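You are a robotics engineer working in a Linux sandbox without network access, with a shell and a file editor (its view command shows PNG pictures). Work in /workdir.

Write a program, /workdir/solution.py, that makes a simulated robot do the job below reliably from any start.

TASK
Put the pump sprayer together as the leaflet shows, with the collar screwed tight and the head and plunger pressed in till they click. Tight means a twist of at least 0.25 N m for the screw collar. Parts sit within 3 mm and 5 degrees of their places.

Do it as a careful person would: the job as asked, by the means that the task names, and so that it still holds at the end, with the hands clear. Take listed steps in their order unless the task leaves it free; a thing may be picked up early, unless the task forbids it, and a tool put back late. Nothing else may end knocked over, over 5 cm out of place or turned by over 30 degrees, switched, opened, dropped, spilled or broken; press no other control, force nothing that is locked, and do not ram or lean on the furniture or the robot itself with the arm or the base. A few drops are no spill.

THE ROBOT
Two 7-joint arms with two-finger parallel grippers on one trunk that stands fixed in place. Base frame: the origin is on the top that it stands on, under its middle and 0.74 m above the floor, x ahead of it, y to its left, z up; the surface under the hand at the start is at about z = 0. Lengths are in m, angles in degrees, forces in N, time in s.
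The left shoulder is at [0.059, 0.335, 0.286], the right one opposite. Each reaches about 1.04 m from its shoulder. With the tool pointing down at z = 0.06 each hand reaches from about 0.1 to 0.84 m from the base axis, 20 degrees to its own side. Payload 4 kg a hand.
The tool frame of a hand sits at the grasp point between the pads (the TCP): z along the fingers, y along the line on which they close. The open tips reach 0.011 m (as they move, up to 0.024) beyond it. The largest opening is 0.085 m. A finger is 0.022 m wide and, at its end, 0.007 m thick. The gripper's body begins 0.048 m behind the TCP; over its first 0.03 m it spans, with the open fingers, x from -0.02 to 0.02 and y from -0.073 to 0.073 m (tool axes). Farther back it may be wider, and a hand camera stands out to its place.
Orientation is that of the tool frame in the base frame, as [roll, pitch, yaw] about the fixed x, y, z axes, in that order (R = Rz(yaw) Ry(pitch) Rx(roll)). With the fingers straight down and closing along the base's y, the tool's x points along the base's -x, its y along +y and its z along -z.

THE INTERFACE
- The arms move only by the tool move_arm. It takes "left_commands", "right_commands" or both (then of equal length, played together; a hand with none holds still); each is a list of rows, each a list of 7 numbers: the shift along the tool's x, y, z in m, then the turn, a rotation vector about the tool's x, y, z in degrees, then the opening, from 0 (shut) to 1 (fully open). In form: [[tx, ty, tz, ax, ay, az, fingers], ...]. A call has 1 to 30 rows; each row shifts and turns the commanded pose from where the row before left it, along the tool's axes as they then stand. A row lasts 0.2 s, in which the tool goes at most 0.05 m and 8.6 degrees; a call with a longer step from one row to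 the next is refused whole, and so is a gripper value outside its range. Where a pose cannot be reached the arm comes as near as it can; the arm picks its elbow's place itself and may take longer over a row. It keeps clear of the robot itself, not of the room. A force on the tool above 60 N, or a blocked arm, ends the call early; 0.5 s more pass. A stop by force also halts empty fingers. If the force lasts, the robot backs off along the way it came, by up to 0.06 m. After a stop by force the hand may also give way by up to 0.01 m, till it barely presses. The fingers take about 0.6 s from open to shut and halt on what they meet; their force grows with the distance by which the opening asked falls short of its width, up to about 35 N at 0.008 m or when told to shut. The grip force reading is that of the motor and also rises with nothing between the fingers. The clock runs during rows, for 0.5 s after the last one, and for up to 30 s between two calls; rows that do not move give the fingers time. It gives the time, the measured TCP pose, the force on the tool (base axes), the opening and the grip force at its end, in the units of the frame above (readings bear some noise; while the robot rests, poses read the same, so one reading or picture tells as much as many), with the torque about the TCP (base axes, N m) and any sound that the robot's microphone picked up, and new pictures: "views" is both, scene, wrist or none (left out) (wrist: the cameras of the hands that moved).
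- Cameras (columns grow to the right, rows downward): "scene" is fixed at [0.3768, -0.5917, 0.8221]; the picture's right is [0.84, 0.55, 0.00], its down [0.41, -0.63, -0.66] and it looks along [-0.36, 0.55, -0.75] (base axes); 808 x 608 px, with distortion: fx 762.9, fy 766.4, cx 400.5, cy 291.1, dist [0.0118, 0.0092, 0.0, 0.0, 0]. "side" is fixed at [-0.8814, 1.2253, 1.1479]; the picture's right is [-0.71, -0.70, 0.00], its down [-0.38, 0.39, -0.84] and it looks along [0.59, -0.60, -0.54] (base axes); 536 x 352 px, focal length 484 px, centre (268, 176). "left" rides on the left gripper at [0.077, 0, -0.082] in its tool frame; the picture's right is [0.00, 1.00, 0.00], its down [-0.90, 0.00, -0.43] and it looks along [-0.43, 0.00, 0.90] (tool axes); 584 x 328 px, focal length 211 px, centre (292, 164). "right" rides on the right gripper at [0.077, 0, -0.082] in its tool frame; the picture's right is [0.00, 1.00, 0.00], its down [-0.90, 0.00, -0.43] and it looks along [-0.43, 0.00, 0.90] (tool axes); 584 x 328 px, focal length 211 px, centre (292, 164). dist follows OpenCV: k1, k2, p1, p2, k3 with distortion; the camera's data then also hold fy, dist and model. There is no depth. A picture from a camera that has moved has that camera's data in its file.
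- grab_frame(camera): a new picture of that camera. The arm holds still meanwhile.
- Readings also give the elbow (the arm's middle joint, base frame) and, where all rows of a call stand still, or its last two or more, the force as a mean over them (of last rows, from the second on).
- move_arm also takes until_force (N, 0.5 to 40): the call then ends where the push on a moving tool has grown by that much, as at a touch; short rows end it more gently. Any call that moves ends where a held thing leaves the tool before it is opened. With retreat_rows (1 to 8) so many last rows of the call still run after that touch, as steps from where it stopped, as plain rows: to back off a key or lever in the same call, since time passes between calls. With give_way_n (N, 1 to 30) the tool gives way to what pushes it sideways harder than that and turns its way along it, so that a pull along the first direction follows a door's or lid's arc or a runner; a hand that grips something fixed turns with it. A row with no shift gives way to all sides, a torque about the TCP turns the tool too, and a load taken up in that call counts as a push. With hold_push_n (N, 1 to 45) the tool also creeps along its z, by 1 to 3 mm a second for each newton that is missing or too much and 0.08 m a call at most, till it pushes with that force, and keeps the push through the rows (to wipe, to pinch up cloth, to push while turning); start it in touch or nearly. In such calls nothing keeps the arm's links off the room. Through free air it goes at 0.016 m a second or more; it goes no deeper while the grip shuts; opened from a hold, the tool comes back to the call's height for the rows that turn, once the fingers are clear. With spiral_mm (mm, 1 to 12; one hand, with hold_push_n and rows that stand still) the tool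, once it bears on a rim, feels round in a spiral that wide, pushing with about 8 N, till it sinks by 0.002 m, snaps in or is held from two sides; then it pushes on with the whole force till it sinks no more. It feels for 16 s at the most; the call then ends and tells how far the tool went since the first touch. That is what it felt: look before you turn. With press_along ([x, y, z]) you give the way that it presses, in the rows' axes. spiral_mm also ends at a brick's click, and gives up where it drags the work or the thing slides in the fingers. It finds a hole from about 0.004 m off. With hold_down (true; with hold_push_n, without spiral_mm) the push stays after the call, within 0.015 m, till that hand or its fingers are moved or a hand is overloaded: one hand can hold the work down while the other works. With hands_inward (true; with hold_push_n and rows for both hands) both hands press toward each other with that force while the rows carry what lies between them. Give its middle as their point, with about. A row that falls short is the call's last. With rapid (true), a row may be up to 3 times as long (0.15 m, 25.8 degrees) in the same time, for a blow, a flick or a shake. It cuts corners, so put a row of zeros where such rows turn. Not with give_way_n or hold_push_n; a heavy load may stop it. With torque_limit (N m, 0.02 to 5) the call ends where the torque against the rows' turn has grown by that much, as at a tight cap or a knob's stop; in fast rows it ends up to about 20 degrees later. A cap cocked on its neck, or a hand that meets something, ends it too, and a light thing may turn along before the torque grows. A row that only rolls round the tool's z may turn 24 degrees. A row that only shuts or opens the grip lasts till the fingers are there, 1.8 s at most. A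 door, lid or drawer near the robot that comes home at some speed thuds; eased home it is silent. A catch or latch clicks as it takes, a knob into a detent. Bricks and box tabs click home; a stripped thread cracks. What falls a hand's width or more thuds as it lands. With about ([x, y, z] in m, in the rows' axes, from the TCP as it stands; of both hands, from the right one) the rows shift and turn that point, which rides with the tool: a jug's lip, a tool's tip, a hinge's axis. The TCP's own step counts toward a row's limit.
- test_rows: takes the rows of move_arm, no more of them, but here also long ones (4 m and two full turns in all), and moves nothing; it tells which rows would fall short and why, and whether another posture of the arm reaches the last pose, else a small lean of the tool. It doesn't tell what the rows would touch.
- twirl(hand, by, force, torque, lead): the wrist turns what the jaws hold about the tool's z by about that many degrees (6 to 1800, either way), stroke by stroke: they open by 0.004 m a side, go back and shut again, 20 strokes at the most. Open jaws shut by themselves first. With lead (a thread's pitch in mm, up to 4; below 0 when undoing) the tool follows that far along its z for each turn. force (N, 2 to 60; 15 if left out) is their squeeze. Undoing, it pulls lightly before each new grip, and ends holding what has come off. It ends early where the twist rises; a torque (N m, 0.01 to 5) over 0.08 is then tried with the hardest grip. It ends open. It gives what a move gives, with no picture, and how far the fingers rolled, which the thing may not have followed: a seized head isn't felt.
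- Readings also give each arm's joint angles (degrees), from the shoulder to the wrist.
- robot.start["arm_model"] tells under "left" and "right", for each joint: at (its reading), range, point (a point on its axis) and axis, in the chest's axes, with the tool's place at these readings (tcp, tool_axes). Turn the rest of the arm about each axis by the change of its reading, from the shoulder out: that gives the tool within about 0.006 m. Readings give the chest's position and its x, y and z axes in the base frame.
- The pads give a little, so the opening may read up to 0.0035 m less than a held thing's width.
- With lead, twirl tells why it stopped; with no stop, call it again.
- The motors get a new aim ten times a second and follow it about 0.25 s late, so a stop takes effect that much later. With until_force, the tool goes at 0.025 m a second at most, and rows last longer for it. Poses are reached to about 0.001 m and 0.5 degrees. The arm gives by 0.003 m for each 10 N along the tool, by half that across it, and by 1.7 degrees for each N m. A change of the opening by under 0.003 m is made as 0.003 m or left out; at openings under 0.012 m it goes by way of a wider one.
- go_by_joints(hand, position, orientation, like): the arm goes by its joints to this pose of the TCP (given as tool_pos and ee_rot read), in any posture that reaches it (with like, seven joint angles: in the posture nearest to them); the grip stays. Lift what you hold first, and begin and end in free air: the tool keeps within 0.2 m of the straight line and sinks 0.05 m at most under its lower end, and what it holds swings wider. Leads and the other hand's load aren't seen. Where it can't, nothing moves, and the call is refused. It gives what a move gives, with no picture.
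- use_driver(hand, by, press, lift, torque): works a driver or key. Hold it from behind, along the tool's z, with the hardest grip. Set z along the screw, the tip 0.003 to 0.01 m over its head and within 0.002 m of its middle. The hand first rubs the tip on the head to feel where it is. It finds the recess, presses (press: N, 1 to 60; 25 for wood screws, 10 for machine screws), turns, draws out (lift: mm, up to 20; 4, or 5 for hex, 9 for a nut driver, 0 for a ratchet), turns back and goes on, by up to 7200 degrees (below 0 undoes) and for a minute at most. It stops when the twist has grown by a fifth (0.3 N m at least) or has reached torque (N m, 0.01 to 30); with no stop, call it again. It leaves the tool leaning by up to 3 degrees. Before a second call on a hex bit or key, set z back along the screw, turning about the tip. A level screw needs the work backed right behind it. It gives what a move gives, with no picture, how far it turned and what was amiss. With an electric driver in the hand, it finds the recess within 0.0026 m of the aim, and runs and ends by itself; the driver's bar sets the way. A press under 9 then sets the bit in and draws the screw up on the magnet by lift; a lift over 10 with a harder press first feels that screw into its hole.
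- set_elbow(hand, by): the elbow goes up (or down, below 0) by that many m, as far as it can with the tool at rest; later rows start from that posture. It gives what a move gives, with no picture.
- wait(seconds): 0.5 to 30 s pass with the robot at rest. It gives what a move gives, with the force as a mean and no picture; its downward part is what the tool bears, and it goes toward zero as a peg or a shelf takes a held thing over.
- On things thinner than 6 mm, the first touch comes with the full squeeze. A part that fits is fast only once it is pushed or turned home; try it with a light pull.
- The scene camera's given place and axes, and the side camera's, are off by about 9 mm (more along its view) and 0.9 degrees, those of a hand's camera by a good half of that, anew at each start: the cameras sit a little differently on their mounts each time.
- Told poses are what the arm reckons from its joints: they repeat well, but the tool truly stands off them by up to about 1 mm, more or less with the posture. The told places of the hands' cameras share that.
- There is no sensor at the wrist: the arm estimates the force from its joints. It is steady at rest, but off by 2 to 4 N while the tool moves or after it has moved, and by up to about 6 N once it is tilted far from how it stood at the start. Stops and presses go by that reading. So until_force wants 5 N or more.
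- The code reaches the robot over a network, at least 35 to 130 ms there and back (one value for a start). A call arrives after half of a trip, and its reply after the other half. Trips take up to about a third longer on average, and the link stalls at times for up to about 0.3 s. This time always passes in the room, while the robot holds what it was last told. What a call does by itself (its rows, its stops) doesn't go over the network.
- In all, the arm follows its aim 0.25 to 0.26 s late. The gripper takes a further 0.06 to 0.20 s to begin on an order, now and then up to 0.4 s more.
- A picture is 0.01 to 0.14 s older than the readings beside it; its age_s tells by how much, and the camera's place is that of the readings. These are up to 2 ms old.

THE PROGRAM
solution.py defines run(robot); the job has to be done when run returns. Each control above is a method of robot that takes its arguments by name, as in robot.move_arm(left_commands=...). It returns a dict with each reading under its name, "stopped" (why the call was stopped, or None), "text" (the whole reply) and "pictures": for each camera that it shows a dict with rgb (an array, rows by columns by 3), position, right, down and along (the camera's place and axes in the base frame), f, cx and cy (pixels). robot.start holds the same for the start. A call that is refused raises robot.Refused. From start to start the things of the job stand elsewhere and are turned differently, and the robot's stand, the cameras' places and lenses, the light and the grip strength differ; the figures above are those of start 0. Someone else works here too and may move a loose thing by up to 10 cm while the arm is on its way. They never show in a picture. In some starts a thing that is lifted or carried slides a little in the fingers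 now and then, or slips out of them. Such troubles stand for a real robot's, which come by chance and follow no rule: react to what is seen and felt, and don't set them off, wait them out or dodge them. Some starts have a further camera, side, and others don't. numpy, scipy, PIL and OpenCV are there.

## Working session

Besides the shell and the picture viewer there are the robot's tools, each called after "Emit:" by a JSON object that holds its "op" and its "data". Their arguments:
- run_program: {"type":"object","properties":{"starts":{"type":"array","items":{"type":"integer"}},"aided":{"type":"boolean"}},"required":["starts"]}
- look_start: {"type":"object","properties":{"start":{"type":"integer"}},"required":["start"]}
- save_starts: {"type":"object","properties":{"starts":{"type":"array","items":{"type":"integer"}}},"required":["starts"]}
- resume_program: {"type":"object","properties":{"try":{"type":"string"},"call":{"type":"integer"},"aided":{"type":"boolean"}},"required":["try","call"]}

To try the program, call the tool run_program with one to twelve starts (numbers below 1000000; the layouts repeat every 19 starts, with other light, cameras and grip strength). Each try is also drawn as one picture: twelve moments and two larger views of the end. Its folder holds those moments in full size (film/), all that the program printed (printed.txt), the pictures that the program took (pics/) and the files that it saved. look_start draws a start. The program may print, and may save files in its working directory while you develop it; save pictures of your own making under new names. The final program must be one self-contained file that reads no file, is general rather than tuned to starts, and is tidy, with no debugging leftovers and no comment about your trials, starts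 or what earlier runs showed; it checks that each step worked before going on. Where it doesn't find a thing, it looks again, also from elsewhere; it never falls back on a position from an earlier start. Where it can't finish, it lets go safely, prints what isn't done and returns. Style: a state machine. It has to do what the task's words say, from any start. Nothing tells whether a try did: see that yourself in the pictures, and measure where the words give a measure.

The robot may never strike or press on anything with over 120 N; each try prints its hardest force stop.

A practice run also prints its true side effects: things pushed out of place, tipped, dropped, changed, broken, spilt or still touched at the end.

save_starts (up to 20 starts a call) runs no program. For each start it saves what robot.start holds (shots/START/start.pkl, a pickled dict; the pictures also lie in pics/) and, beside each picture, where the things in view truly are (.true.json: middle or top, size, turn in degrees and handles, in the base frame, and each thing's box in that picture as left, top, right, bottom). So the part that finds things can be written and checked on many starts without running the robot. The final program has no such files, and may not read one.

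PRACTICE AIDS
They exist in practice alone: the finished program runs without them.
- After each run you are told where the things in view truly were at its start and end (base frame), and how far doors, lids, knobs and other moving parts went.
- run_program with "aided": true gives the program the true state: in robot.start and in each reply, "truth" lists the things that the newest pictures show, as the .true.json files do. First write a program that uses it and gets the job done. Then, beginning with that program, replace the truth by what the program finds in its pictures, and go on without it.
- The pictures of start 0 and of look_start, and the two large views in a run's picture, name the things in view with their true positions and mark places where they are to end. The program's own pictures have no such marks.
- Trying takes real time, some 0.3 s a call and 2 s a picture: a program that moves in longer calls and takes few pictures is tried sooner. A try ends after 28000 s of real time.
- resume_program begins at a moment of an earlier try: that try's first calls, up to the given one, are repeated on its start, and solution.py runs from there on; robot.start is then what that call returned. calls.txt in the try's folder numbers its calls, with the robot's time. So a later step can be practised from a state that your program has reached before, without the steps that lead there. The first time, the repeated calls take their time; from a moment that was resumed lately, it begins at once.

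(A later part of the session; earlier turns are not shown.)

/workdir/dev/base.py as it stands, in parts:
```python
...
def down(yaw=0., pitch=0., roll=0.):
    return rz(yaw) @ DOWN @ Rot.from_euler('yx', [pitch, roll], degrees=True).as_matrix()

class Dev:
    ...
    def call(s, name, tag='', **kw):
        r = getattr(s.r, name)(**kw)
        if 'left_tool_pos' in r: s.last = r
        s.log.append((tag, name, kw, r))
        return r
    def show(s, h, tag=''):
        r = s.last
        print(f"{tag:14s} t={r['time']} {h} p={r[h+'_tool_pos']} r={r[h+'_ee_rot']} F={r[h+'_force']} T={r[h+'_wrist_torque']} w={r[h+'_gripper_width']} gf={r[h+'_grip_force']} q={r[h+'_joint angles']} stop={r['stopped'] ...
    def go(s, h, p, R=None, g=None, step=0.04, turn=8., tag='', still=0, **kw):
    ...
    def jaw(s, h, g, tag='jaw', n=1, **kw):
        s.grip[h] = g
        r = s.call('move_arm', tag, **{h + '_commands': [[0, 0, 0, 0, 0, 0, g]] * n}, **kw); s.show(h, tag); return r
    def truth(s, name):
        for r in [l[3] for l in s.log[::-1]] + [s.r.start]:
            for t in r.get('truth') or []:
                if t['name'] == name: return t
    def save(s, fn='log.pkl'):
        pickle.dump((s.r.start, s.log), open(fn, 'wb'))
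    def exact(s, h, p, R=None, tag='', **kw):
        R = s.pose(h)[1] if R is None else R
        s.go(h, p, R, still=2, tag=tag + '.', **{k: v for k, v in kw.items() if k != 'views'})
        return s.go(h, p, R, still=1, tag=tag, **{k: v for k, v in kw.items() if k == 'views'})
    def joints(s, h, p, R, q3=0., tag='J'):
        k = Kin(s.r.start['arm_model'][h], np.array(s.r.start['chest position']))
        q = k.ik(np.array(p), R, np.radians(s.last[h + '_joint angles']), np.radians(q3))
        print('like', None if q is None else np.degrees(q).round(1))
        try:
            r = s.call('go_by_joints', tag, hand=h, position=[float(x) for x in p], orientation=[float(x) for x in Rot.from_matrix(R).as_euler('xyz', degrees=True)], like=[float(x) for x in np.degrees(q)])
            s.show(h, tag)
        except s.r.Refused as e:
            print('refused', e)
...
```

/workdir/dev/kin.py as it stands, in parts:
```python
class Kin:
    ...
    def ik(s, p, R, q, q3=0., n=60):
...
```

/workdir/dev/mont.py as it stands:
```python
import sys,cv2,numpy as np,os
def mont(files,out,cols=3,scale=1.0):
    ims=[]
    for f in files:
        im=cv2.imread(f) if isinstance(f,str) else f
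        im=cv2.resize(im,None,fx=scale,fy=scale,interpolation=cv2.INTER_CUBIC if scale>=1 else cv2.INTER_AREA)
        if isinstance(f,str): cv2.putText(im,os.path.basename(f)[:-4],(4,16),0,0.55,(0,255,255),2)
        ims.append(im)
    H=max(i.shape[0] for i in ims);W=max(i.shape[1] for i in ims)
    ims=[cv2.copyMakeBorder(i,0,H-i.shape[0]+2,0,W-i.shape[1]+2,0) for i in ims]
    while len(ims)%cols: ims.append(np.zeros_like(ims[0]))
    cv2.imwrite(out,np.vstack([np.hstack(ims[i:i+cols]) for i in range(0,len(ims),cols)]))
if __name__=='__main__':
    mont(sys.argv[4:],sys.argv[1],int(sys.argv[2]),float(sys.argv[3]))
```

```bash
cd /workdir; cut -c1-260 runs/004_start10/printed.txt | head -42; P=runs/004_start10/pics; python3 dev/mont.py v/m.png 3 1.1 $(ls $P/*_right.png | tail -n +2) $(ls $P/*_left.png | tail -n +2)
```

```text
like [-49.4  -2.9   0.   99.6  -0.   83.3 -40.6]
J              t=10.2 left p=[0.2502, 0.5501, 0.3602] r=[-179.9, -0.1, 89.9] F=[2.5, 1.1, -0.5] T=[-0.02, 0.39, 0.1] w=0.0853 gf=0.1 q=[-56.5, -2.7, -6.7, 99.4, -0.2, 83.4, -40.1] stop=None 
like [ 79.6  21.7   0.   90.3  -0.   68.1 -79.6]
J              t=21.9 right p=[0.1391, 0.1103, 0.2502] r=[179.8, 0.0, 0.1] F=[1.3, -0.3, -0.6] T=[0.07, 0.26, 0.15] w=0.0853 gf=0.0 q=[80.3, 21.8, 1.0, 90.0, -0.4, 68.4, -79.2] stop=None 
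S0.            t=23.9 right p=[0.1389, 0.1105, 0.06] r=[-179.8, 0.0, 0.1] F=[-0.4, -0.2, -0.7] T=[0.03, -0.02, -0.04] w=0.0552 gf=0.1 q=[79.9, 37.5, 0.4, 105.2, -0.5, 37.2, -79.0] stop=None 
S0             t=24.8 right p=[0.1395, 0.1096, 0.0599] r=[-179.8, 0.0, 0.1] F=[-0.6, 0.0, -0.8] T=[0.01, -0.04, -0.04] w=0.0552 gf=0.1 q=[79.8, 37.4, 0.4, 105.4, -0.5, 37.1, -78.9] stop=None 
S1.            t=26.0 right p=[0.1383, 0.1101, 0.0283] r=[179.5, 0.1, -0.4] F=[0.0, 0.5, -0.9] T=[-0.08, 0.01, 0.06] w=0.0552 gf=0.1 q=[80.2, 41.4, 0.7, 105.6, -0.8, 33.5, -79.5] stop=None 
S1             t=27.0 right p=[0.1397, 0.1099, 0.0285] r=[-179.7, 0.0, 0.1] F=[-0.6, 0.1, -0.1] T=[-0.04, -0.05, 0.05] w=0.0552 gf=0.2 q=[79.8, 41.1, 0.4, 106.4, -0.7, 32.3, -78.8] stop=None 
jaw            t=28.6 right p=[0.1397, 0.1101, 0.0284] r=[-179.7, 0.0, 0.1] F=[0.2, 1.0, 2.1] T=[-0.16, 0.13, 0.02] w=0.0189 gf=30.6 q=[79.8, 41.1, 0.4, 106.4, -0.7, 32.2, -78.8] stop=None 
   truth neck seal [0.139, 0.11, 0.006] -57.0 0 [0.0, 0.012]
S2             t=30.4 right p=[0.1388, 0.1093, 0.1992] r=[179.9, 0.0, 0.0] F=[-0.1, -0.1, -0.3] T=[0.03, -0.04, 0.06] w=0.0189 gf=30.6 q=[79.1, 24.7, -0.8, 95.7, 0.4, 59.7, -80.0] stop=None 
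   truth neck seal [0.138, 0.109, 0.177] -57.0 0 [0.171, 0.183]
S3.            t=32.2 right p=[0.2091, 0.0004, 0.1848] r=[179.9, 0.0, 0.0] F=[-0.9, 1.0, -0.3] T=[-0.14, -0.17, 0.01] w=0.0183 gf=30.7 q=[66.3, 16.1, 0.9, 112.4, -0.2, 51.6, -65.2] stop=None 
S3             t=33.1 right p=[0.2108, 0.0004, 0.185] r=[179.9, 0.0, 0.1] F=[-1.0, 0.8, 0.0] T=[-0.12, -0.18, 0.03] w=0.0183 gf=31.7 q=[66.1, 16.2, 0.9, 112.3, -0.3, 51.6, -65.0] stop=None 
   truth neck seal [0.21, 0.001, 0.163] -50.0 0 [0.157, 0.169]
S4.            t=34.3 right p=[0.21, 0.0002, 0.1632] r=[-179.7, -0.4, 0.1] F=[-0.1, 0.1, 0.6] T=[0.07, 0.01, 0.04] w=0.0183 gf=31.0 q=[66.2, 17.9, 0.8, 114.9, 0.0, 46.8, -65.4] stop=None 
S4             t=35.3 right p=[0.2101, 0.0002, 0.1635] r=[180.0, 0.3, -0.4] F=[-0.2, -0.4, -0.7] T=[0.13, -0.05, -0.01] w=0.0183 gf=30.8 q=[65.7, 18.3, 0.8, 114.3, -0.7, 47.7, -64.9] stop=None 
   truth neck seal [0.21, 0.0, 0.141] -51.0 0 [0.135, 0.147]
S5             t=37.5 right p=[0.2095, -0.0002, 0.1532] r=[180.0, 0.3, 0.1] F=[0.3, -0.7, 0.3] T=[0.13, 0.05, 0.12] w=0.0183 gf=31.4 q=[65.6, 19.2, 0.6, 115.2, -0.6, 45.7, -64.5] stop=stopped in row 8 (right hand): the force on the tool changed by as much as w
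   truth neck seal [0.209, 0.0, 0.131] -49.0 0 [0.125, 0.137]
push           t=39.7 right p=[0.2097, 0.0003, 0.1529] r=[180.0, 0.3, 0.1] F=[-1.1, -3.7, 13.8] T=[0.05, 0.11, 0.12] w=0.0183 gf=30.7 q=[65.5, 19.3, 0.5, 115.2, -0.7, 45.6, -64.4] stop=None 
   truth neck seal [0.209, 0.0, 0.131] -49.0 0 [0.125, 0.137]
jaw            t=41.3 right p=[0.2097, 0.0002, 0.153] r=[180.0, 0.3, 0.1] F=[0.6, 0.1, -0.7] T=[0.11, 0.12, 0.08] w=0.0552 gf=0.0 q=[65.6, 19.3, 0.5, 115.2, -0.6, 45.7, -64.5] stop=None 
   truth neck seal [0.21, 0.001, 0.127] -48.0 0 [0.121, 0.133]
S6             t=42.1 right p=[0.2102, -0.0003, 0.1838] r=[-179.6, -0.1, 0.1] F=[-0.4, 1.0, -0.1] T=[-0.08, -0.1, 0.0] w=0.0552 gf=0.0 q=[65.6, 15.9, 0.5, 113.0, -0.3, 50.8, -64.8] stop=None 
   truth neck seal [0.21, 0.001, 0.127] -48.0 0 [0.121, 0.133]
S7             t=43.3 right p=[0.2099, 0.0005, 0.2996] r=[179.7, 0.1, 0.0] F=[1.6, -1.0, -0.3] T=[0.08, 0.23, 0.01] w=0.0552 gf=0.0 q=[65.4, 8.8, 0.0, 98.4, 0.0, 73.2, -65.4] stop=None 
S8             t=45.5 right p=[0.2988, -0.3007, 0.3502] r=[-179.7, 0.0, -0.3] F=[0.3, 1.6, -0.9] T=[-0.28, 0.11, -0.09] w=0.0552 gf=0.1 q=[44.1, -12.5, 29.2, 108.0, 5.8, 82.9, -16.4] stop=None 
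B0             t=47.8 left p=[0.2296, 0.27, 0.2999] r=[-179.9, -0.1, 90.0] F=[0.7, 2.3, -1.2] T=[-0.33, 0.15, 0.06] w=0.0428 gf=0.1 q=[-46.9, -25.6, -38.1, 120.7, -15.6, 80.4, -75.7] stop=None 
B1.            t=49.3 left p=[0.2299, 0.2697, 0.2003] r=[-179.9, 0.0, 89.9] F=[1.0, 0.5, 0.5] T=[-0.02, 0.27, 0.13] w=0.0428 gf=0.0 q=[-52.7, -17.9, -53.1, 135.6, -17.1, 56.6, -79.3] stop=None 
B1             t=50.3 left p=[0.2307, 0.2703, 0.2001] r=[180.0, 0.0, 89.9] F=[0.8, 0.6, 0.7] T=[-0.04, 0.22, 0.12] w=0.0428 gf=0.1 q=[-52.8, -17.7, -53.2, 135.6, -17.0, 56.5, -79.3] stop=None 
B2.            t=51.5 left p=[0.2301, 0.2702, 0.1651] r=[180.0, 0.0, 89.9] F=[1.7, 0.3, 1.1] T=[-0.08, 0.22, 0.05] w=0.0428 gf=0.0 q=[-59.4, -10.7, -66.0, 140.3, -14.0, 45.0, -86.1] stop=None 
B2             t=52.5 left p=[0.2301, 0.2703, 0.165] r=[180.0, 0.0, 90.5] F=[2.0, 0.2, 1.1] T=[-0.05, 0.28, 0.08] w=0.0428 gf=0.1 q=[-59.6, -10.8, -66.1, 140.4, -14.1, 45.0, -86.5] stop=None 
jaw            t=53.7 left p=[0.2301, 0.2704, 0.1649] r=[180.0, 0.0, 90.4] F=[2.1, 0.1, 1.1] T=[-0.04, 0.29, 0.07] w=0.0232 gf=30.9 q=[-59.6, -10.8, -66.1, 140.4, -14.1, 44.9, -86.5] stop=None 
   truth pump barrel [0.23, 0.27, 0.092] -90.0 0 [0.014, 0.17]
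B3             t=56.1 left p=[0.2289, 0.2703, 0.33] r=[179.6, 0.0, 89.9] F=[1.5, 0.6, -0.5] T=[-0.07, 0.22, 0.07] w=0.0232 gf=30.9 q=[-45.4, -26.5, -34.9, 115.9, -14.9, 86.0, -75.5] stop=None 
   truth pump barrel [0.229, 0.27, 0.253] -91.0 0 [0.175, 0.331]
B4.            t=58.5 left p=[0.2096, 0.0003, 0.2989] r=[-179.8, 0.1, 90.0] F=[2.2, 0.4, -1.3] T=[0.06, 0.26, 0.06] w=0.0232 gf=31.3 q=[-60.0, -41.5, -77.2, 97.3, -40.4, 93.0, -105.5] stop=None 
B4             t=59.4 left p=[0.2103, -0.0005, 0.2999] r=[-179.9, 0.0, 90.0] F=[2.1, 0.6, -1.6] T=[0.04, 0.26, 0.0] w=0.0232 gf=31.2 q=[-60.2, -41.5, -77.2, 97.0, -40.4, 93.2, -105.6] stop=None 
   truth pump barrel [0.21, -0.001, 0.223] -91.0 1 [0.145, 0.301]
B5             t=63.0 left p=[0.2107, -0.0005, 0.2399] r=[-179.8, 0.1, 90.0] F=[2.4, -0.4, 1.2] T=[0.11, 0.33, 0.07] w=0.0232 gf=31.1 q=[-61.2, -42.7, -83.8, 104.9, -42.9, 83.4, -104.2] stop=None 
   truth pump barrel [0.21, -0.001, 0.163] -91.0 1 [0.085, 0.241]
```

View /workdir/v/m.png

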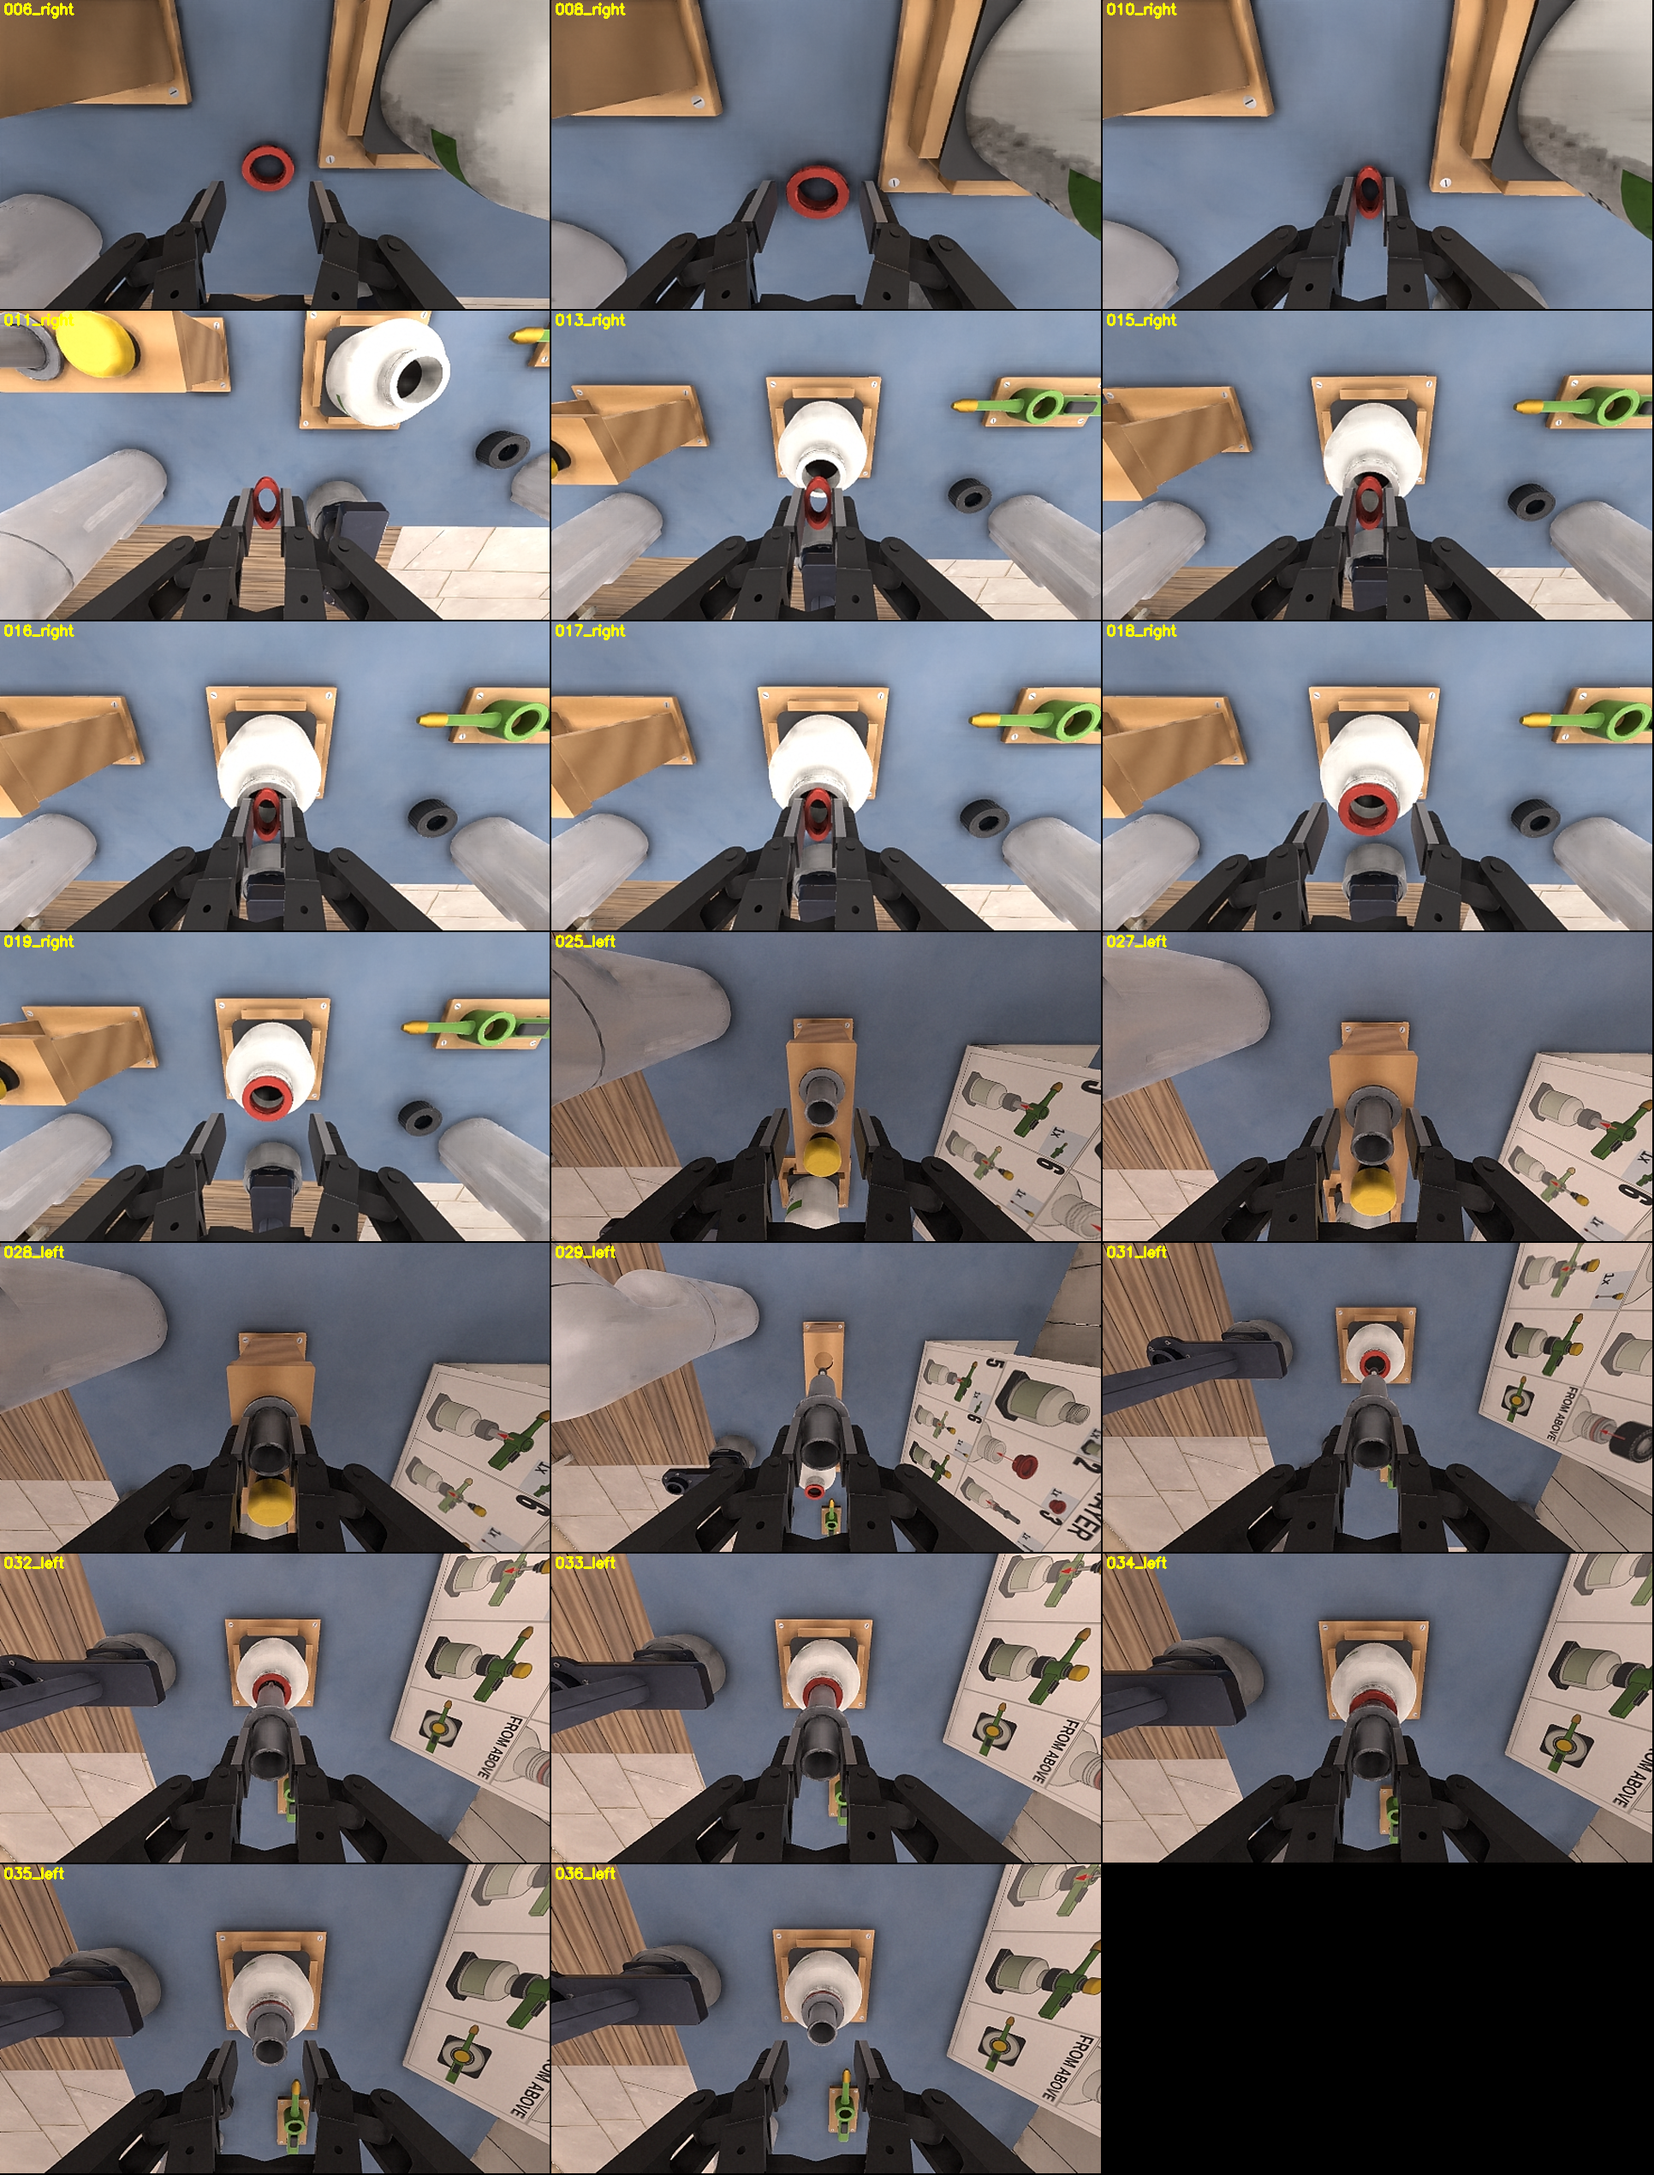

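```bash
cd /workdir; tail -3 runs/004_start10/calls.txt; cat > dev/e4.py <<'E'
def run(robot):
    d = Dev(robot)
    d.grip = {'left': 0.5, 'right': 0.65}
    b = np.array([0.21, 0, 0]); c = np.array([0.11, -0.227, 0])
    if 'arm_model' not in robot.start: print('no model', list(robot.start))
    def tr(n):
        t = d.truth(n); print('   truth', n, t['centre'], t['yaw'], t['tilt'], t['foot_top_z'])
    try:
        d.go('right', [0.25, -0.58, 0.35], down(90), tag='park')
        h = 'left'; R = down(-116); n = 'screw collar'
        d.go(h, [b[0], b[1], 0.25], R, g=0.85, tag='C0')
        d.go(h, [c[0], c[1], 0.25], R, tag='C0')
        d.exact(h, [c[0], c[1], 0.06], R, views='wrist', tag='C1')
        d.exact(h, [c[0], c[1], 0.026], R, views='wrist', tag='C2')
        d.jaw(h, 0.0, views='both'); tr(n)
        d.go(h, [c[0], c[1], 0.23], R, views='wrist', tag='C3'); tr(n)
        d.exact(h, [b[0], b[1], 0.215], R, views='both', tag='C4'); tr(n)
        d.go(h, [b[0], b[1], 0.13], R, step=0.004, until_force=8, views='both', tag='C5'); tr(n)
        d.call('move_arm', left_commands=[[0, 0, 0, 0, 0, 0, 0]] * 8, hold_push_n=6, views='both'); d.show(h, 'push'); tr(n)
        for i in range(3):
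            r = d.call('twirl', hand=h, by=720, force=25, torque=0.4, lead=3); d.show(h, 'twirl'); print(r['text'][-400:])
            d.grip[h] = r[h + '_gripper_width'] / 0.0853
            d.jaw(h, d.grip[h], views='both'); tr(n); tr('pump barrel'); tr('sprayer bottle')
    finally:
        d.save()
E
cat dev/base.py dev/kin.py dev/e4.py > solution.py
```

```text
30 66.6 s move_arm
31 68.0 s move_arm
32 68.8 s move_arm
```

Emit:
{"op": "resume_program", "data": {"try": "runs/004_start10", "call": 36, "aided": true}}

```text
refused: call: 1 to 32 in that try
```

Emit:
{"op": "resume_program", "data": {"try": "runs/004_start10", "call": 32, "aided": true}}

```text
start 10: the program ran to its end; ended at 119 s after 19 calls; force stops 0; side effects: none; picture: runs/005_start10/film.png
truly, at the start (base frame, m): neck seal middle [0.139, 0.11, 0.006], turned -58.0 degrees; pump barrel middle [0.23, 0.27, 0.092], turned -90.0 degrees; screw collar middle [0.11, -0.227, 0.011], turned -52.0 degrees; sprayer head middle [0.25, -0.248, 0.025], turned -90.0 degrees; pump plunger middle [0.23, 0.21, 0.099], turned -90.0 degrees; sprayer leaflet middle [0.531, 0.068, 0.133], turned -90.0 degrees; sprayer bottle middle [0.21, 0.0, 0.069], turned -90.0 degrees; glass polish tub middle [0.58, 0.52, 0.045], turned -72.0 degrees
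truly, at the end (base frame, m): neck seal middle [0.21, -0.001, 0.127], turned -49.0 degrees; pump barrel middle [0.21, 0.0, 0.095], turned -92.0 degrees; screw collar middle [0.11, -0.227, 0.011], turned -52.0 degrees; sprayer head middle [0.25, -0.248, 0.025], turned -90.0 degrees; pump plunger middle [0.23, 0.21, 0.099], turned -90.0 degrees; sprayer bottle middle [0.21, 0.0, 0.069], turned -90.0 degrees; sprayer leaflet middle [0.531, 0.068, 0.133], turned -90.0 degrees
n nothing
jaw            t=112.8 left p=[0.2097, -0.0007, 0.1976] r=[179.9, -0.1, -36.1] F=[0.8, 0.2, 1.2] T=[-0.02, 0.22, 0.04] w=0.0 gf=24.9 q=[-67.8, -29.0, -109.3, 109.9, -31.0, 63.3, 7.0] stop=None 
   truth screw collar [0.11, -0.227, 0.011] -52.0 0 [0.0, 0.022]
   truth pump barrel [0.21, 0.0, 0.095] -92.0 0 [0.017, 0.173]
   truth sprayer bottle [0.21, 0.0, 0.069] -90.0 0 [0.009, 0.129]
twirl          t=114.9 left p=[0.2097, -0.0007, 0.1976] r=[179.9, -0.1, -36.1] F=[0.9, 0.3, 1.2] T=[-0.05, 0.24, 0.04] w=0.0 gf=25.2 q=[-67.8, -29.0, -109.3, 109.9, -31.0, 63.3, 7.0] stop=the jaws are shut, and hold nothing {'fingers rolled': 0.0, 'strokes': 0}
 force: [-0.89, -0.04, -0.57]
right_wrist_torque: [0.13, -0.23, 0.09]
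right_gripper_width: 0.0552
right_grip_force: 0.0
right_joint angles: [12.3, -2.4, 64.0, 99.8, 2.2, 81.2, -38.6]
right_elbow: [0.0509, -0.3409, 0.7059]
chest position: [-0.0001, 0.0, 0.2858]
chest axes: [[1.0, 0.0, 0.0], [0.0, 1.0, 0.0], [0.0, 0.0, 1.0]]
fingers rolled: 0.0
strokes: 0
stopped: the jaws are shut, and hold nothing
jaw            t=115.7 left p=[0.2097, -0.0007, 0.1976] r=[179.9, -0.1, -36.1] F=[0.9, 0.2, 1.2] T=[-0.03, 0.23, 0.04] w=0.0 gf=25.0 q=[-67.8, -29.0, -109.3, 109.9, -31.0, 63.3, 7.0] stop=None 
   truth screw collar [0.11, -0.227, 0.011] -52.0 0 [0.0, 0.022]
   truth pump barrel [0.21, 0.0, 0.095] -92.0 0 [0.017, 0.173]
   truth sprayer bottle [0.21, 0.0, 0.069] -90.0 0 [0.009, 0.129]
twirl          t=117.8 left p=[0.2098, -0.0007, 0.1976] r=[179.9, -0.1, -36.1] F=[1.0, 0.3, 1.2] T=[-0.03, 0.26, 0.04] w=0.0 gf=25.2 q=[-67.8, -29.0, -109.3, 109.9, -31.0, 63.3, 7.0] stop=the jaws are shut, and hold nothing {'fingers rolled': 0.0, 'strokes': 0}
 force: [-0.95, -0.09, -0.56]
right_wrist_torque: [0.13, -0.24, 0.08]
right_gripper_width: 0.0552
right_grip_force: 0.1
right_joint angles: [12.3, -2.4, 64.0, 99.8, 2.2, 81.2, -38.6]
right_elbow: [0.0509, -0.3409, 0.7059]
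chest position: [-0.0001, 0.0, 0.2858]
chest axes: [[1.0, 0.0, 0.0], [0.0, 1.0, 0.0], [0.0, 0.0, 1.0]]
fingers rolled: 0.0
strokes: 0
stopped: the jaws are shut, and hold nothing
jaw            t=118.6 left p=[0.2098, -0.0007, 0.1976] r=[179.9, -0.1, -36.1] F=[0.8, 0.2, 1.2] T=[-0.02, 0.23, 0.04] w=0.0 gf=24.9 q=[-67.8, -29.0, -109.3, 109.9, -31.0, 63.3, 7.0] stop=None 
   truth screw collar [0.11, -0.227, 0.011] -52.0 0 [0.0, 0.022]
   truth pump barrel [0.21, 0.0, 0.095] -92.0 0 [0.017, 0.173]
   truth sprayer bottle [0.21, 0.0, 0.069] -90.0 0 [0.009, 0.129]
```

```bash
cd /workdir; cut -c1-420 runs/005_start10/printed.txt | head -24
```

```text
park           t=71.8 right p=[0.2494, -0.5802, 0.3491] r=[-179.8, 0.2, -90.2] F=[-1.2, 0.7, -0.8] T=[-0.01, -0.25, 0.09] w=0.0552 gf=0.0 q=[12.1, -2.3, 64.3, 99.8, 1.8, 81.2, -38.4] stop=None 
C0             t=73.2 left p=[0.2097, 0.0004, 0.2501] r=[180.0, 0.3, 64.1] F=[1.6, 1.3, -0.9] T=[-0.19, 0.31, 0.0] w=0.0719 gf=0.1 q=[-60.4, -33.6, -92.1, 104.0, -34.9, 77.2, -87.4] stop=None 
C0             t=75.1 left p=[0.1095, -0.227, 0.2487] r=[-179.9, -0.3, 64.0] F=[1.9, 2.7, 0.2] T=[-0.34, 0.38, 0.06] w=0.0719 gf=0.1 q=[-73.5, -44.7, -126.9, 63.6, -34.1, 86.7, -124.5] stop=None 
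C1.            t=75.9 left p=[0.1098, -0.227, 0.24] r=[-179.9, 0.0, 63.9] F=[2.1, 1.0, -0.9] T=[-0.12, 0.42, 0.09] w=0.0719 gf=0.1 q=[-73.2, -45.0, -126.7, 65.1, -34.7, 85.2, -123.8] stop=None {'left hand out of reach, approached as far as the arm can': 'row 1 (row 1: the arm would meet the other arm; short by 0.028 m and 0.0 degrees)'}
C1             t=76.6 left p=[0.1099, -0.227, 0.2401] r=[-179.9, 0.0, 63.9] F=[2.3, 1.1, -1.0] T=[-0.12, 0.45, 0.08] w=0.0719 gf=0.1 q=[-73.2, -45.0, -126.7, 65.1, -34.7, 85.2, -123.8] stop=None {'left hand out of reach, approached as far as the arm can': 'row 1 (row 1: the arm would meet the other arm; short by 0.036 m and 0.0 degrees)'}
C2.            t=77.4 left p=[0.1099, -0.227, 0.24] r=[-179.9, 0.0, 63.9] F=[2.3, 0.9, -1.0] T=[-0.1, 0.45, 0.09] w=0.0719 gf=0.0 q=[-73.2, -45.0, -126.7, 65.1, -34.7, 85.2, -123.8] stop=None {'left hand out of reach, approached as far as the arm can': 'row 1 (row 1: the arm would meet the other arm; short by 0.036 m and 0.0 degrees)'}
C2             t=78.2 left p=[0.1099, -0.227, 0.24] r=[-179.9, 0.0, 63.9] F=[2.1, 0.9, -1.0] T=[-0.1, 0.42, 0.09] w=0.0719 gf=0.0 q=[-73.2, -45.0, -126.7, 65.1, -34.7, 85.2, -123.8] stop=None {'left hand out of reach, approached as far as the arm can': 'row 1 (row 1: the arm would meet the other arm; short by 0.036 m and 0.0 degrees)'}
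jaw            t=79.6 left p=[0.1099, -0.227, 0.24] r=[-179.9, 0.0, 63.9] F=[2.2, 0.9, -1.0] T=[-0.11, 0.43, 0.09] w=0.0 gf=24.4 q=[-73.2, -45.0, -126.7, 65.1, -34.7, 85.2, -123.8] stop=None 
   truth screw collar [0.11, -0.227, 0.011] -52.0 0 [0.0, 0.022]
C3             t=80.4 left p=[0.1099, -0.227, 0.24] r=[-179.9, 0.0, 63.9] F=[2.1, 0.9, -1.1] T=[-0.1, 0.44, 0.08] w=0.0 gf=25.1 q=[-73.2, -45.0, -126.7, 65.1, -34.7, 85.2, -123.8] stop=None {'left hand out of reach, approached as far as the arm can': 'row 1 (row 1: the arm would meet the other arm; short by 0.01 m and 0.0 degrees)'}
   truth screw collar [0.11, -0.227, 0.011] -52.0 0 [0.0, 0.022]
C4.            t=82.7 left p=[0.2097, 0.0002, 0.2148] r=[-180.0, -0.2, 63.9] F=[1.6, 2.0, -0.5] T=[-0.21, 0.32, 0.17] w=0.0 gf=24.5 q=[-71.1, -23.3, -117.2, 108.0, -23.1, 62.9, -101.1] stop=None 
C4             t=83.7 left p=[0.2108, 0.0004, 0.2154] r=[-180.0, -0.3, 63.9] F=[1.1, 2.2, 0.2] T=[-0.21, 0.3, 0.15] w=0.0 gf=24.9 q=[-71.2, -23.4, -117.1, 107.8, -23.1, 63.1, -101.0] stop=None 
   truth screw collar [0.11, -0.227, 0.011] -52.0 0 [0.0, 0.022]
C5             t=85.6 left p=[0.2103, -0.0006, 0.1971] r=[-180.0, -0.3, 63.9] F=[1.6, 1.6, 1.3] T=[-0.06, 0.28, 0.13] w=0.0 gf=21.2 q=[-72.2, -25.3, -117.9, 109.7, -25.4, 60.6, -98.8] stop=stopped in row 7 (left hand): the force on the tool changed by as much as was asked; the commanded pose now lies on the row's line, as far along as the tool got 
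   truth screw collar [0.11, -0.227, 0.011] -52.0 0 [0.0, 0.022]
push           t=87.8 left p=[0.2104, -0.0008, 0.197] r=[-180.0, -0.1, 63.9] F=[0.6, 2.6, 7.8] T=[-0.03, 0.3, 0.13] w=0.0 gf=21.5 q=[-72.3, -25.3, -117.8, 109.7, -25.6, 60.5, -98.6] stop=None 
   truth screw collar [0.11, -0.227, 0.011] -52.0 0 [0.0, 0.022]
twirl          t=112.1 left p=[0.2098, -0.0007, 0.1976] r=[179.9, -0.1, -36.1] F=[0.9, 0.2, 1.3] T=[-0.02, 0.24, 0.03] w=0.0 gf=25.0 q=[-67.8, -29.0, -109.3, 109.9, -31.0, 63.3, 7.0] stop=the grip shut on nothing {'fingers rolled': 280.0, 'strokes': 2}
right_mean force: [-0.9, -0.11, -0.54]
right_wrist_torque: [0.13, -0.23, 0.07]
right_gripper_width: 0.0552
right_grip_force: 0.0
right_joint angles: [12.3, -2.4, 64.0, 99.8, 2.2, 81.2, -38.6]
```

```bash
cd /workdir; python3 - <<'E'
s=open('/workdir/dev/base.py').read()
s=s.replace("""        q = k.ik(np.array(p), R, np.radians(s.last[h + '_joint angles']), np.radians(q3))
""","""        sg = 1 if h == 'right' else -1
        az = math.atan2(p[1] - k.pt[0][1], p[0] - k.pt[0][0])
        q = k.ik(np.array(p), R, np.array([sg * az, 0.4, 0, 1.6, 0, 1.1, 0]), np.radians(q3))
""")
open('/workdir/dev/base.py','w').write(s)
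s=open('/workdir/dev/e4.py').read()
s=s.replace("d.go('right', [0.25, -0.58, 0.35], down(90), tag='park')","d.joints('right', [0.15, -0.88, 0.35], down(90), tag='park')")
s=s.replace("d.go(h, [c[0], c[1], 0.25], R, tag='C0')","d.joints(h, [c[0], c[1], 0.25], R, tag='C0')")
s=s.replace("; print(r['text'][-400:])","")
open('/workdir/dev/e4.py','w').write(s)
E
cat dev/base.py dev/kin.py dev/e4.py > solution.py
```

```text
(no output)
```

Emit:
{"op": "resume_program", "data": {"try": "runs/004_start10", "call": 32, "aided": true}}

```text
start 10: the program ran to its end; ended at 209 s after 19 calls; force stops 0; side effects: none; picture: runs/006_start10/film.png
truly, at the start (base frame, m): neck seal middle [0.139, 0.11, 0.006], turned -58.0 degrees; pump barrel middle [0.23, 0.27, 0.092], turned -90.0 degrees; screw collar middle [0.11, -0.227, 0.011], turned -52.0 degrees; sprayer head middle [0.25, -0.248, 0.025], turned -90.0 degrees; pump plunger middle [0.23, 0.21, 0.099], turned -90.0 degrees; sprayer leaflet middle [0.531, 0.068, 0.133], turned -90.0 degrees; sprayer bottle middle [0.21, 0.0, 0.069], turned -90.0 degrees; glass polish tub middle [0.58, 0.52, 0.045], turned -72.0 degrees
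truly, at the end (base frame, m): pump barrel middle [0.21, -0.001, 0.095], turned -90.0 degrees; screw collar middle [0.21, 0.0, 0.13], turned -63.0 degrees; sprayer head middle [0.25, -0.248, 0.025], turned -90.0 degrees; pump plunger middle [0.23, 0.21, 0.099], turned -90.0 degrees; sprayer bottle middle [0.21, 0.0, 0.069], turned -89.0 degrees; sprayer leaflet middle [0.531, 0.068, 0.133], turned -90.0 degrees
.5, -20.3, 49.0, -104.6] stop=stopped in row 18 (left hand): the force on the tool changed by as much as was asked; the commanded pose now lies on the row's line, as far along as the tool got 
   truth screw collar [0.21, 0.0, 0.139] -47.0 0 [0.128, 0.15]
push           t=95.1 left p=[0.2104, -0.0002, 0.1534] r=[-180.0, 0.2, 63.9] F=[1.5, -0.1, 5.0] T=[0.16, 0.39, 0.14] w=0.0524 gf=29.4 q=[-87.4, -23.5, -139.1, 114.5, -20.4, 49.0, -104.5] stop=None 
   truth screw collar [0.21, -0.001, 0.139] -47.0 0 [0.128, 0.15]
twirl          t=148.5 left p=[0.2102, -0.0002, 0.1489] r=[179.9, 0.1, -116.1] F=[1.4, -0.1, -1.0] T=[0.16, 0.24, 0.14] w=0.0651 gf=0.0 q=[-77.2, -29.0, -123.5, 114.4, -30.4, 52.8, 85.8] stop=None {'fingers rolled': 720.0, 'strokes': 5}
jaw            t=149.3 left p=[0.2102, -0.0002, 0.1489] r=[179.9, 0.1, -116.1] F=[1.3, -0.2, -1.1] T=[0.18, 0.23, 0.15] w=0.0651 gf=0.0 q=[-77.2, -29.0, -123.5, 114.4, -30.4, 52.8, 85.8] stop=None 
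   truth screw collar [0.21, 0.0, 0.133] -46.0 0 [0.122, 0.144]
   truth pump barrel [0.209, -0.001, 0.095] -91.0 0 [0.017, 0.173]
   truth sprayer bottle [0.21, 0.0, 0.069] -91.0 0 [0.009, 0.129]
twirl          t=195.9 left p=[0.2105, -0.0001, 0.1473] r=[179.8, 0.6, -134.4] F=[2.0, 0.5, 0.7] T=[-0.08, 0.34, 0.11] w=0.0651 gf=0.1 q=[-72.2, -33.6, -114.7, 114.1, -36.3, 56.5, 109.9] stop=the twist at the wrist rose to the torque asked for {'fingers rolled': 364.0, 'strokes': 6}
jaw            t=196.7 left p=[0.2105, -0.0001, 0.1473] r=[179.8, 0.6, -134.4] F=[1.9, 0.4, 0.7] T=[-0.08, 0.33, 0.11] w=0.0651 gf=0.0 q=[-72.2, -33.6, -114.7, 114.1, -36.3, 56.5, 109.9] stop=None 
   truth screw collar [0.21, 0.0, 0.13] -60.0 0 [0.119, 0.141]
   truth pump barrel [0.21, -0.001, 0.095] -89.0 0 [0.017, 0.173]
   truth sprayer bottle [0.21, 0.0, 0.069] -89.0 0 [0.009, 0.129]
twirl          t=208.6 left p=[0.211, 0.0002, 0.1474] r=[179.9, 0.8, -138.7] F=[2.7, 0.2, -0.5] T=[0.11, 0.36, 0.03] w=0.0645 gf=0.1 q=[-72.4, -33.1, -115.5, 114.2, -35.5, 55.8, 113.3] stop=the twist at the wrist rose to the torque asked for {'fingers rolled': 2.0, 'strokes': 2}
jaw            t=209.4 left p=[0.211, 0.0002, 0.1474] r=[179.9, 0.8, -138.7] F=[2.7, 0.2, -0.7] T=[0.12, 0.37, 0.03] w=0.0645 gf=0.1 q=[-72.4, -33.1, -115.5, 114.2, -35.5, 55.8, 113.3] stop=None 
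   truth screw collar [0.21, 0.0, 0.13] -63.0 0 [0.119, 0.141]
   truth pump barrel [0.21, -0.001, 0.095] -90.0 0 [0.017, 0.173]
   truth sprayer bottle [0.21, 0.0, 0.069] -89.0 0 [0.009, 0.129]
```

```bash
cd /workdir; cut -c1-420 runs/006_start10/printed.txt | head -24
```

```text
like [-80.8  35.5   0.   48.8  -0.   95.7  -9.1]
park           t=75.0 right p=[0.1497, -0.8807, 0.3497] r=[-180.0, 0.0, -90.1] F=[0.5, 0.2, -1.2] T=[0.04, 0.11, 0.06] w=0.0552 gf=0.0 q=[-80.1, 35.6, 1.9, 48.7, -1.1, 95.7, -8.6] stop=None 
C0             t=76.4 left p=[0.2095, 0.0005, 0.25] r=[180.0, 0.3, 64.0] F=[1.5, 1.9, 0.2] T=[-0.19, 0.2, -0.01] w=0.0719 gf=0.1 q=[-60.4, -33.6, -92.1, 104.0, -34.9, 77.2, -87.4] stop=None 
like [  84.7   36.7    0.    65.    -0.    78.3 -148.7]
refused it found no way there; nothing moved
C1.            t=79.0 left p=[0.1102, -0.2266, 0.0585] r=[179.9, -0.2, 64.1] F=[2.2, 0.7, -0.3] T=[-0.04, 0.39, 0.07] w=0.0719 gf=0.1 q=[-79.6, -52.3, -146.4, 79.8, -31.1, 57.3, -124.2] stop=None 
C1             t=80.0 left p=[0.1107, -0.2273, 0.0606] r=[179.9, -0.1, 64.1] F=[1.5, 1.3, -0.1] T=[-0.16, 0.33, 0.02] w=0.0719 gf=0.1 q=[-79.6, -52.2, -146.2, 79.6, -31.1, 57.6, -124.3] stop=None 
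C2.            t=81.2 left p=[0.11, -0.2266, 0.0262] r=[-179.7, 0.0, 64.0] F=[2.4, -0.9, 0.3] T=[0.17, 0.37, 0.06] w=0.0719 gf=0.0 q=[-81.5, -54.6, -149.7, 80.6, -31.1, 53.4, -123.9] stop=None 
C2             t=82.1 left p=[0.11, -0.2268, 0.0254] r=[179.9, 0.1, 64.0] F=[1.9, -0.5, 0.9] T=[0.11, 0.31, 0.07] w=0.0719 gf=0.1 q=[-81.2, -54.5, -149.5, 81.1, -31.2, 52.7, -123.9] stop=None 
jaw            t=83.8 left p=[0.1101, -0.2268, 0.0255] r=[179.9, 0.2, 64.0] F=[1.8, -0.4, 1.1] T=[0.08, 0.32, 0.07] w=0.0527 gf=30.5 q=[-81.2, -54.5, -149.6, 81.1, -31.2, 52.7, -123.8] stop=None 
   truth screw collar [0.11, -0.227, 0.011] -52.0 0 [0.0, 0.022]
C3             t=85.4 left p=[0.109, -0.2276, 0.1651] r=[179.8, 0.2, 64.0] F=[1.7, 1.1, -0.4] T=[-0.03, 0.32, 0.05] w=0.0527 gf=31.1 q=[-79.5, -44.1, -145.2, 73.5, -25.0, 69.7, -128.8] stop=None {'left hand out of reach, approached as far as the arm can': 'row 5 (row 5: the arm would meet the other arm; short by 0.031 m and 0.0 degrees)'}
   truth screw collar [0.109, -0.228, 0.151] -52.0 0 [0.14, 0.162]
C4.            t=87.8 left p=[0.2111, -0.0005, 0.2159] r=[-179.8, -0.5, 63.9] F=[1.8, -2.3, -0.1] T=[0.36, 0.33, 0.16] w=0.0524 gf=28.7 q=[-84.3, -17.9, -136.9, 107.7, -13.6, 60.2, -111.0] stop=None 
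C4             t=88.8 left p=[0.2103, -0.0003, 0.2157] r=[179.9, 0.2, 63.9] F=[2.2, -1.8, -0.3] T=[0.27, 0.36, 0.18] w=0.0524 gf=29.0 q=[-84.2, -17.3, -136.8, 108.4, -13.9, 59.3, -110.7] stop=None 
   truth screw collar [0.21, 0.0, 0.201] -47.0 0 [0.19, 0.212]
C5             t=92.9 left p=[0.2104, -0.0, 0.1534] r=[-180.0, 0.2, 63.9] F=[1.7, -0.7, 2.4] T=[0.17, 0.38, 0.12] w=0.0524 gf=28.9 q=[-87.5, -23.4, -139.3, 114.5, -20.3, 49.0, -104.6] stop=stopped in row 18 (left hand): the force on the tool changed by as much as was asked; the commanded pose now lies on the row's line, as far along as the tool got 
   truth screw collar [0.21, 0.0, 0.139] -47.0 0 [0.128, 0.15]
push           t=95.1 left p=[0.2104, -0.0002, 0.1534] r=[-180.0, 0.2, 63.9] F=[1.5, -0.1, 5.0] T=[0.16, 0.39, 0.14] w=0.0524 gf=29.4 q=[-87.4, -23.5, -139.1, 114.5, -20.4, 49.0, -104.5] stop=None 
   truth screw collar [0.21, -0.001, 0.139] -47.0 0 [0.128, 0.15]
twirl          t=148.5 left p=[0.2102, -0.0002, 0.1489] r=[179.9, 0.1, -116.1] F=[1.4, -0.1, -1.0] T=[0.16, 0.24, 0.14] w=0.0651 gf=0.0 q=[-77.2, -29.0, -123.5, 114.4, -30.4, 52.8, 85.8] stop=None {'fingers rolled': 720.0, 'strokes': 5}
jaw            t=149.3 left p=[0.2102, -0.0002, 0.1489] r=[179.9, 0.1, -116.1] F=[1.3, -0.2, -1.1] T=[0.18, 0.23, 0.15] w=0.0651 gf=0.0 q=[-77.2, -29.0, -123.5, 114.4, -30.4, 52.8, 85.8] stop=None 
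   truth screw collar [0.21, 0.0, 0.133] -46.0 0 [0.122, 0.144]
   truth pump barrel [0.209, -0.001, 0.095] -91.0 0 [0.017, 0.173]
```

```bash
cd /workdir; tail -3 runs/006_start10/calls.txt; cat > dev/e5.py <<'E'
def run(robot):
    d = Dev(robot)
    d.grip = {'left': 0.76, 'right': 0.65}
    b = np.array([0.21, 0, 0]); c = np.array([0.25, -0.24, 0])
    def tr(n):
        t = d.truth(n); print('   truth', n, t['centre'], t['yaw'], t['tilt'], t['foot_top_z'])
    try:
        h = 'left'; R = down(-90); n = 'sprayer head'
        d.go(h, [b[0], b[1], 0.22], tag='H0')
        d.go(h, [b[0], b[1], 0.22], R, views='both', tag='H0')
        d.go(h, [c[0], c[1], 0.22], R, tag='H0')
        d.exact(h, [c[0], c[1], 0.09], R, views='both', tag='H1')
        d.exact(h, [c[0], c[1], 0.06], R, views='wrist', tag='H1')
        d.exact(h, [c[0] + 0.05, c[1], 0.07], down(-130), views='wrist', tag='H1')
        d.exact(h, [c[0] - 0.05, c[1], 0.07], down(-50), views='wrist', tag='H1')
    finally:
        d.save()
E
cat dev/base.py dev/kin.py dev/e5.py > solution.py; P=runs/006_start10/pics; python3 dev/mont.py v/m.png 3 1.1 $(ls $P/*_left.png | tail -n 9)
```

```text
48 196.7 s move_arm
49 208.6 s twirl
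50 209.4 s move_arm
```

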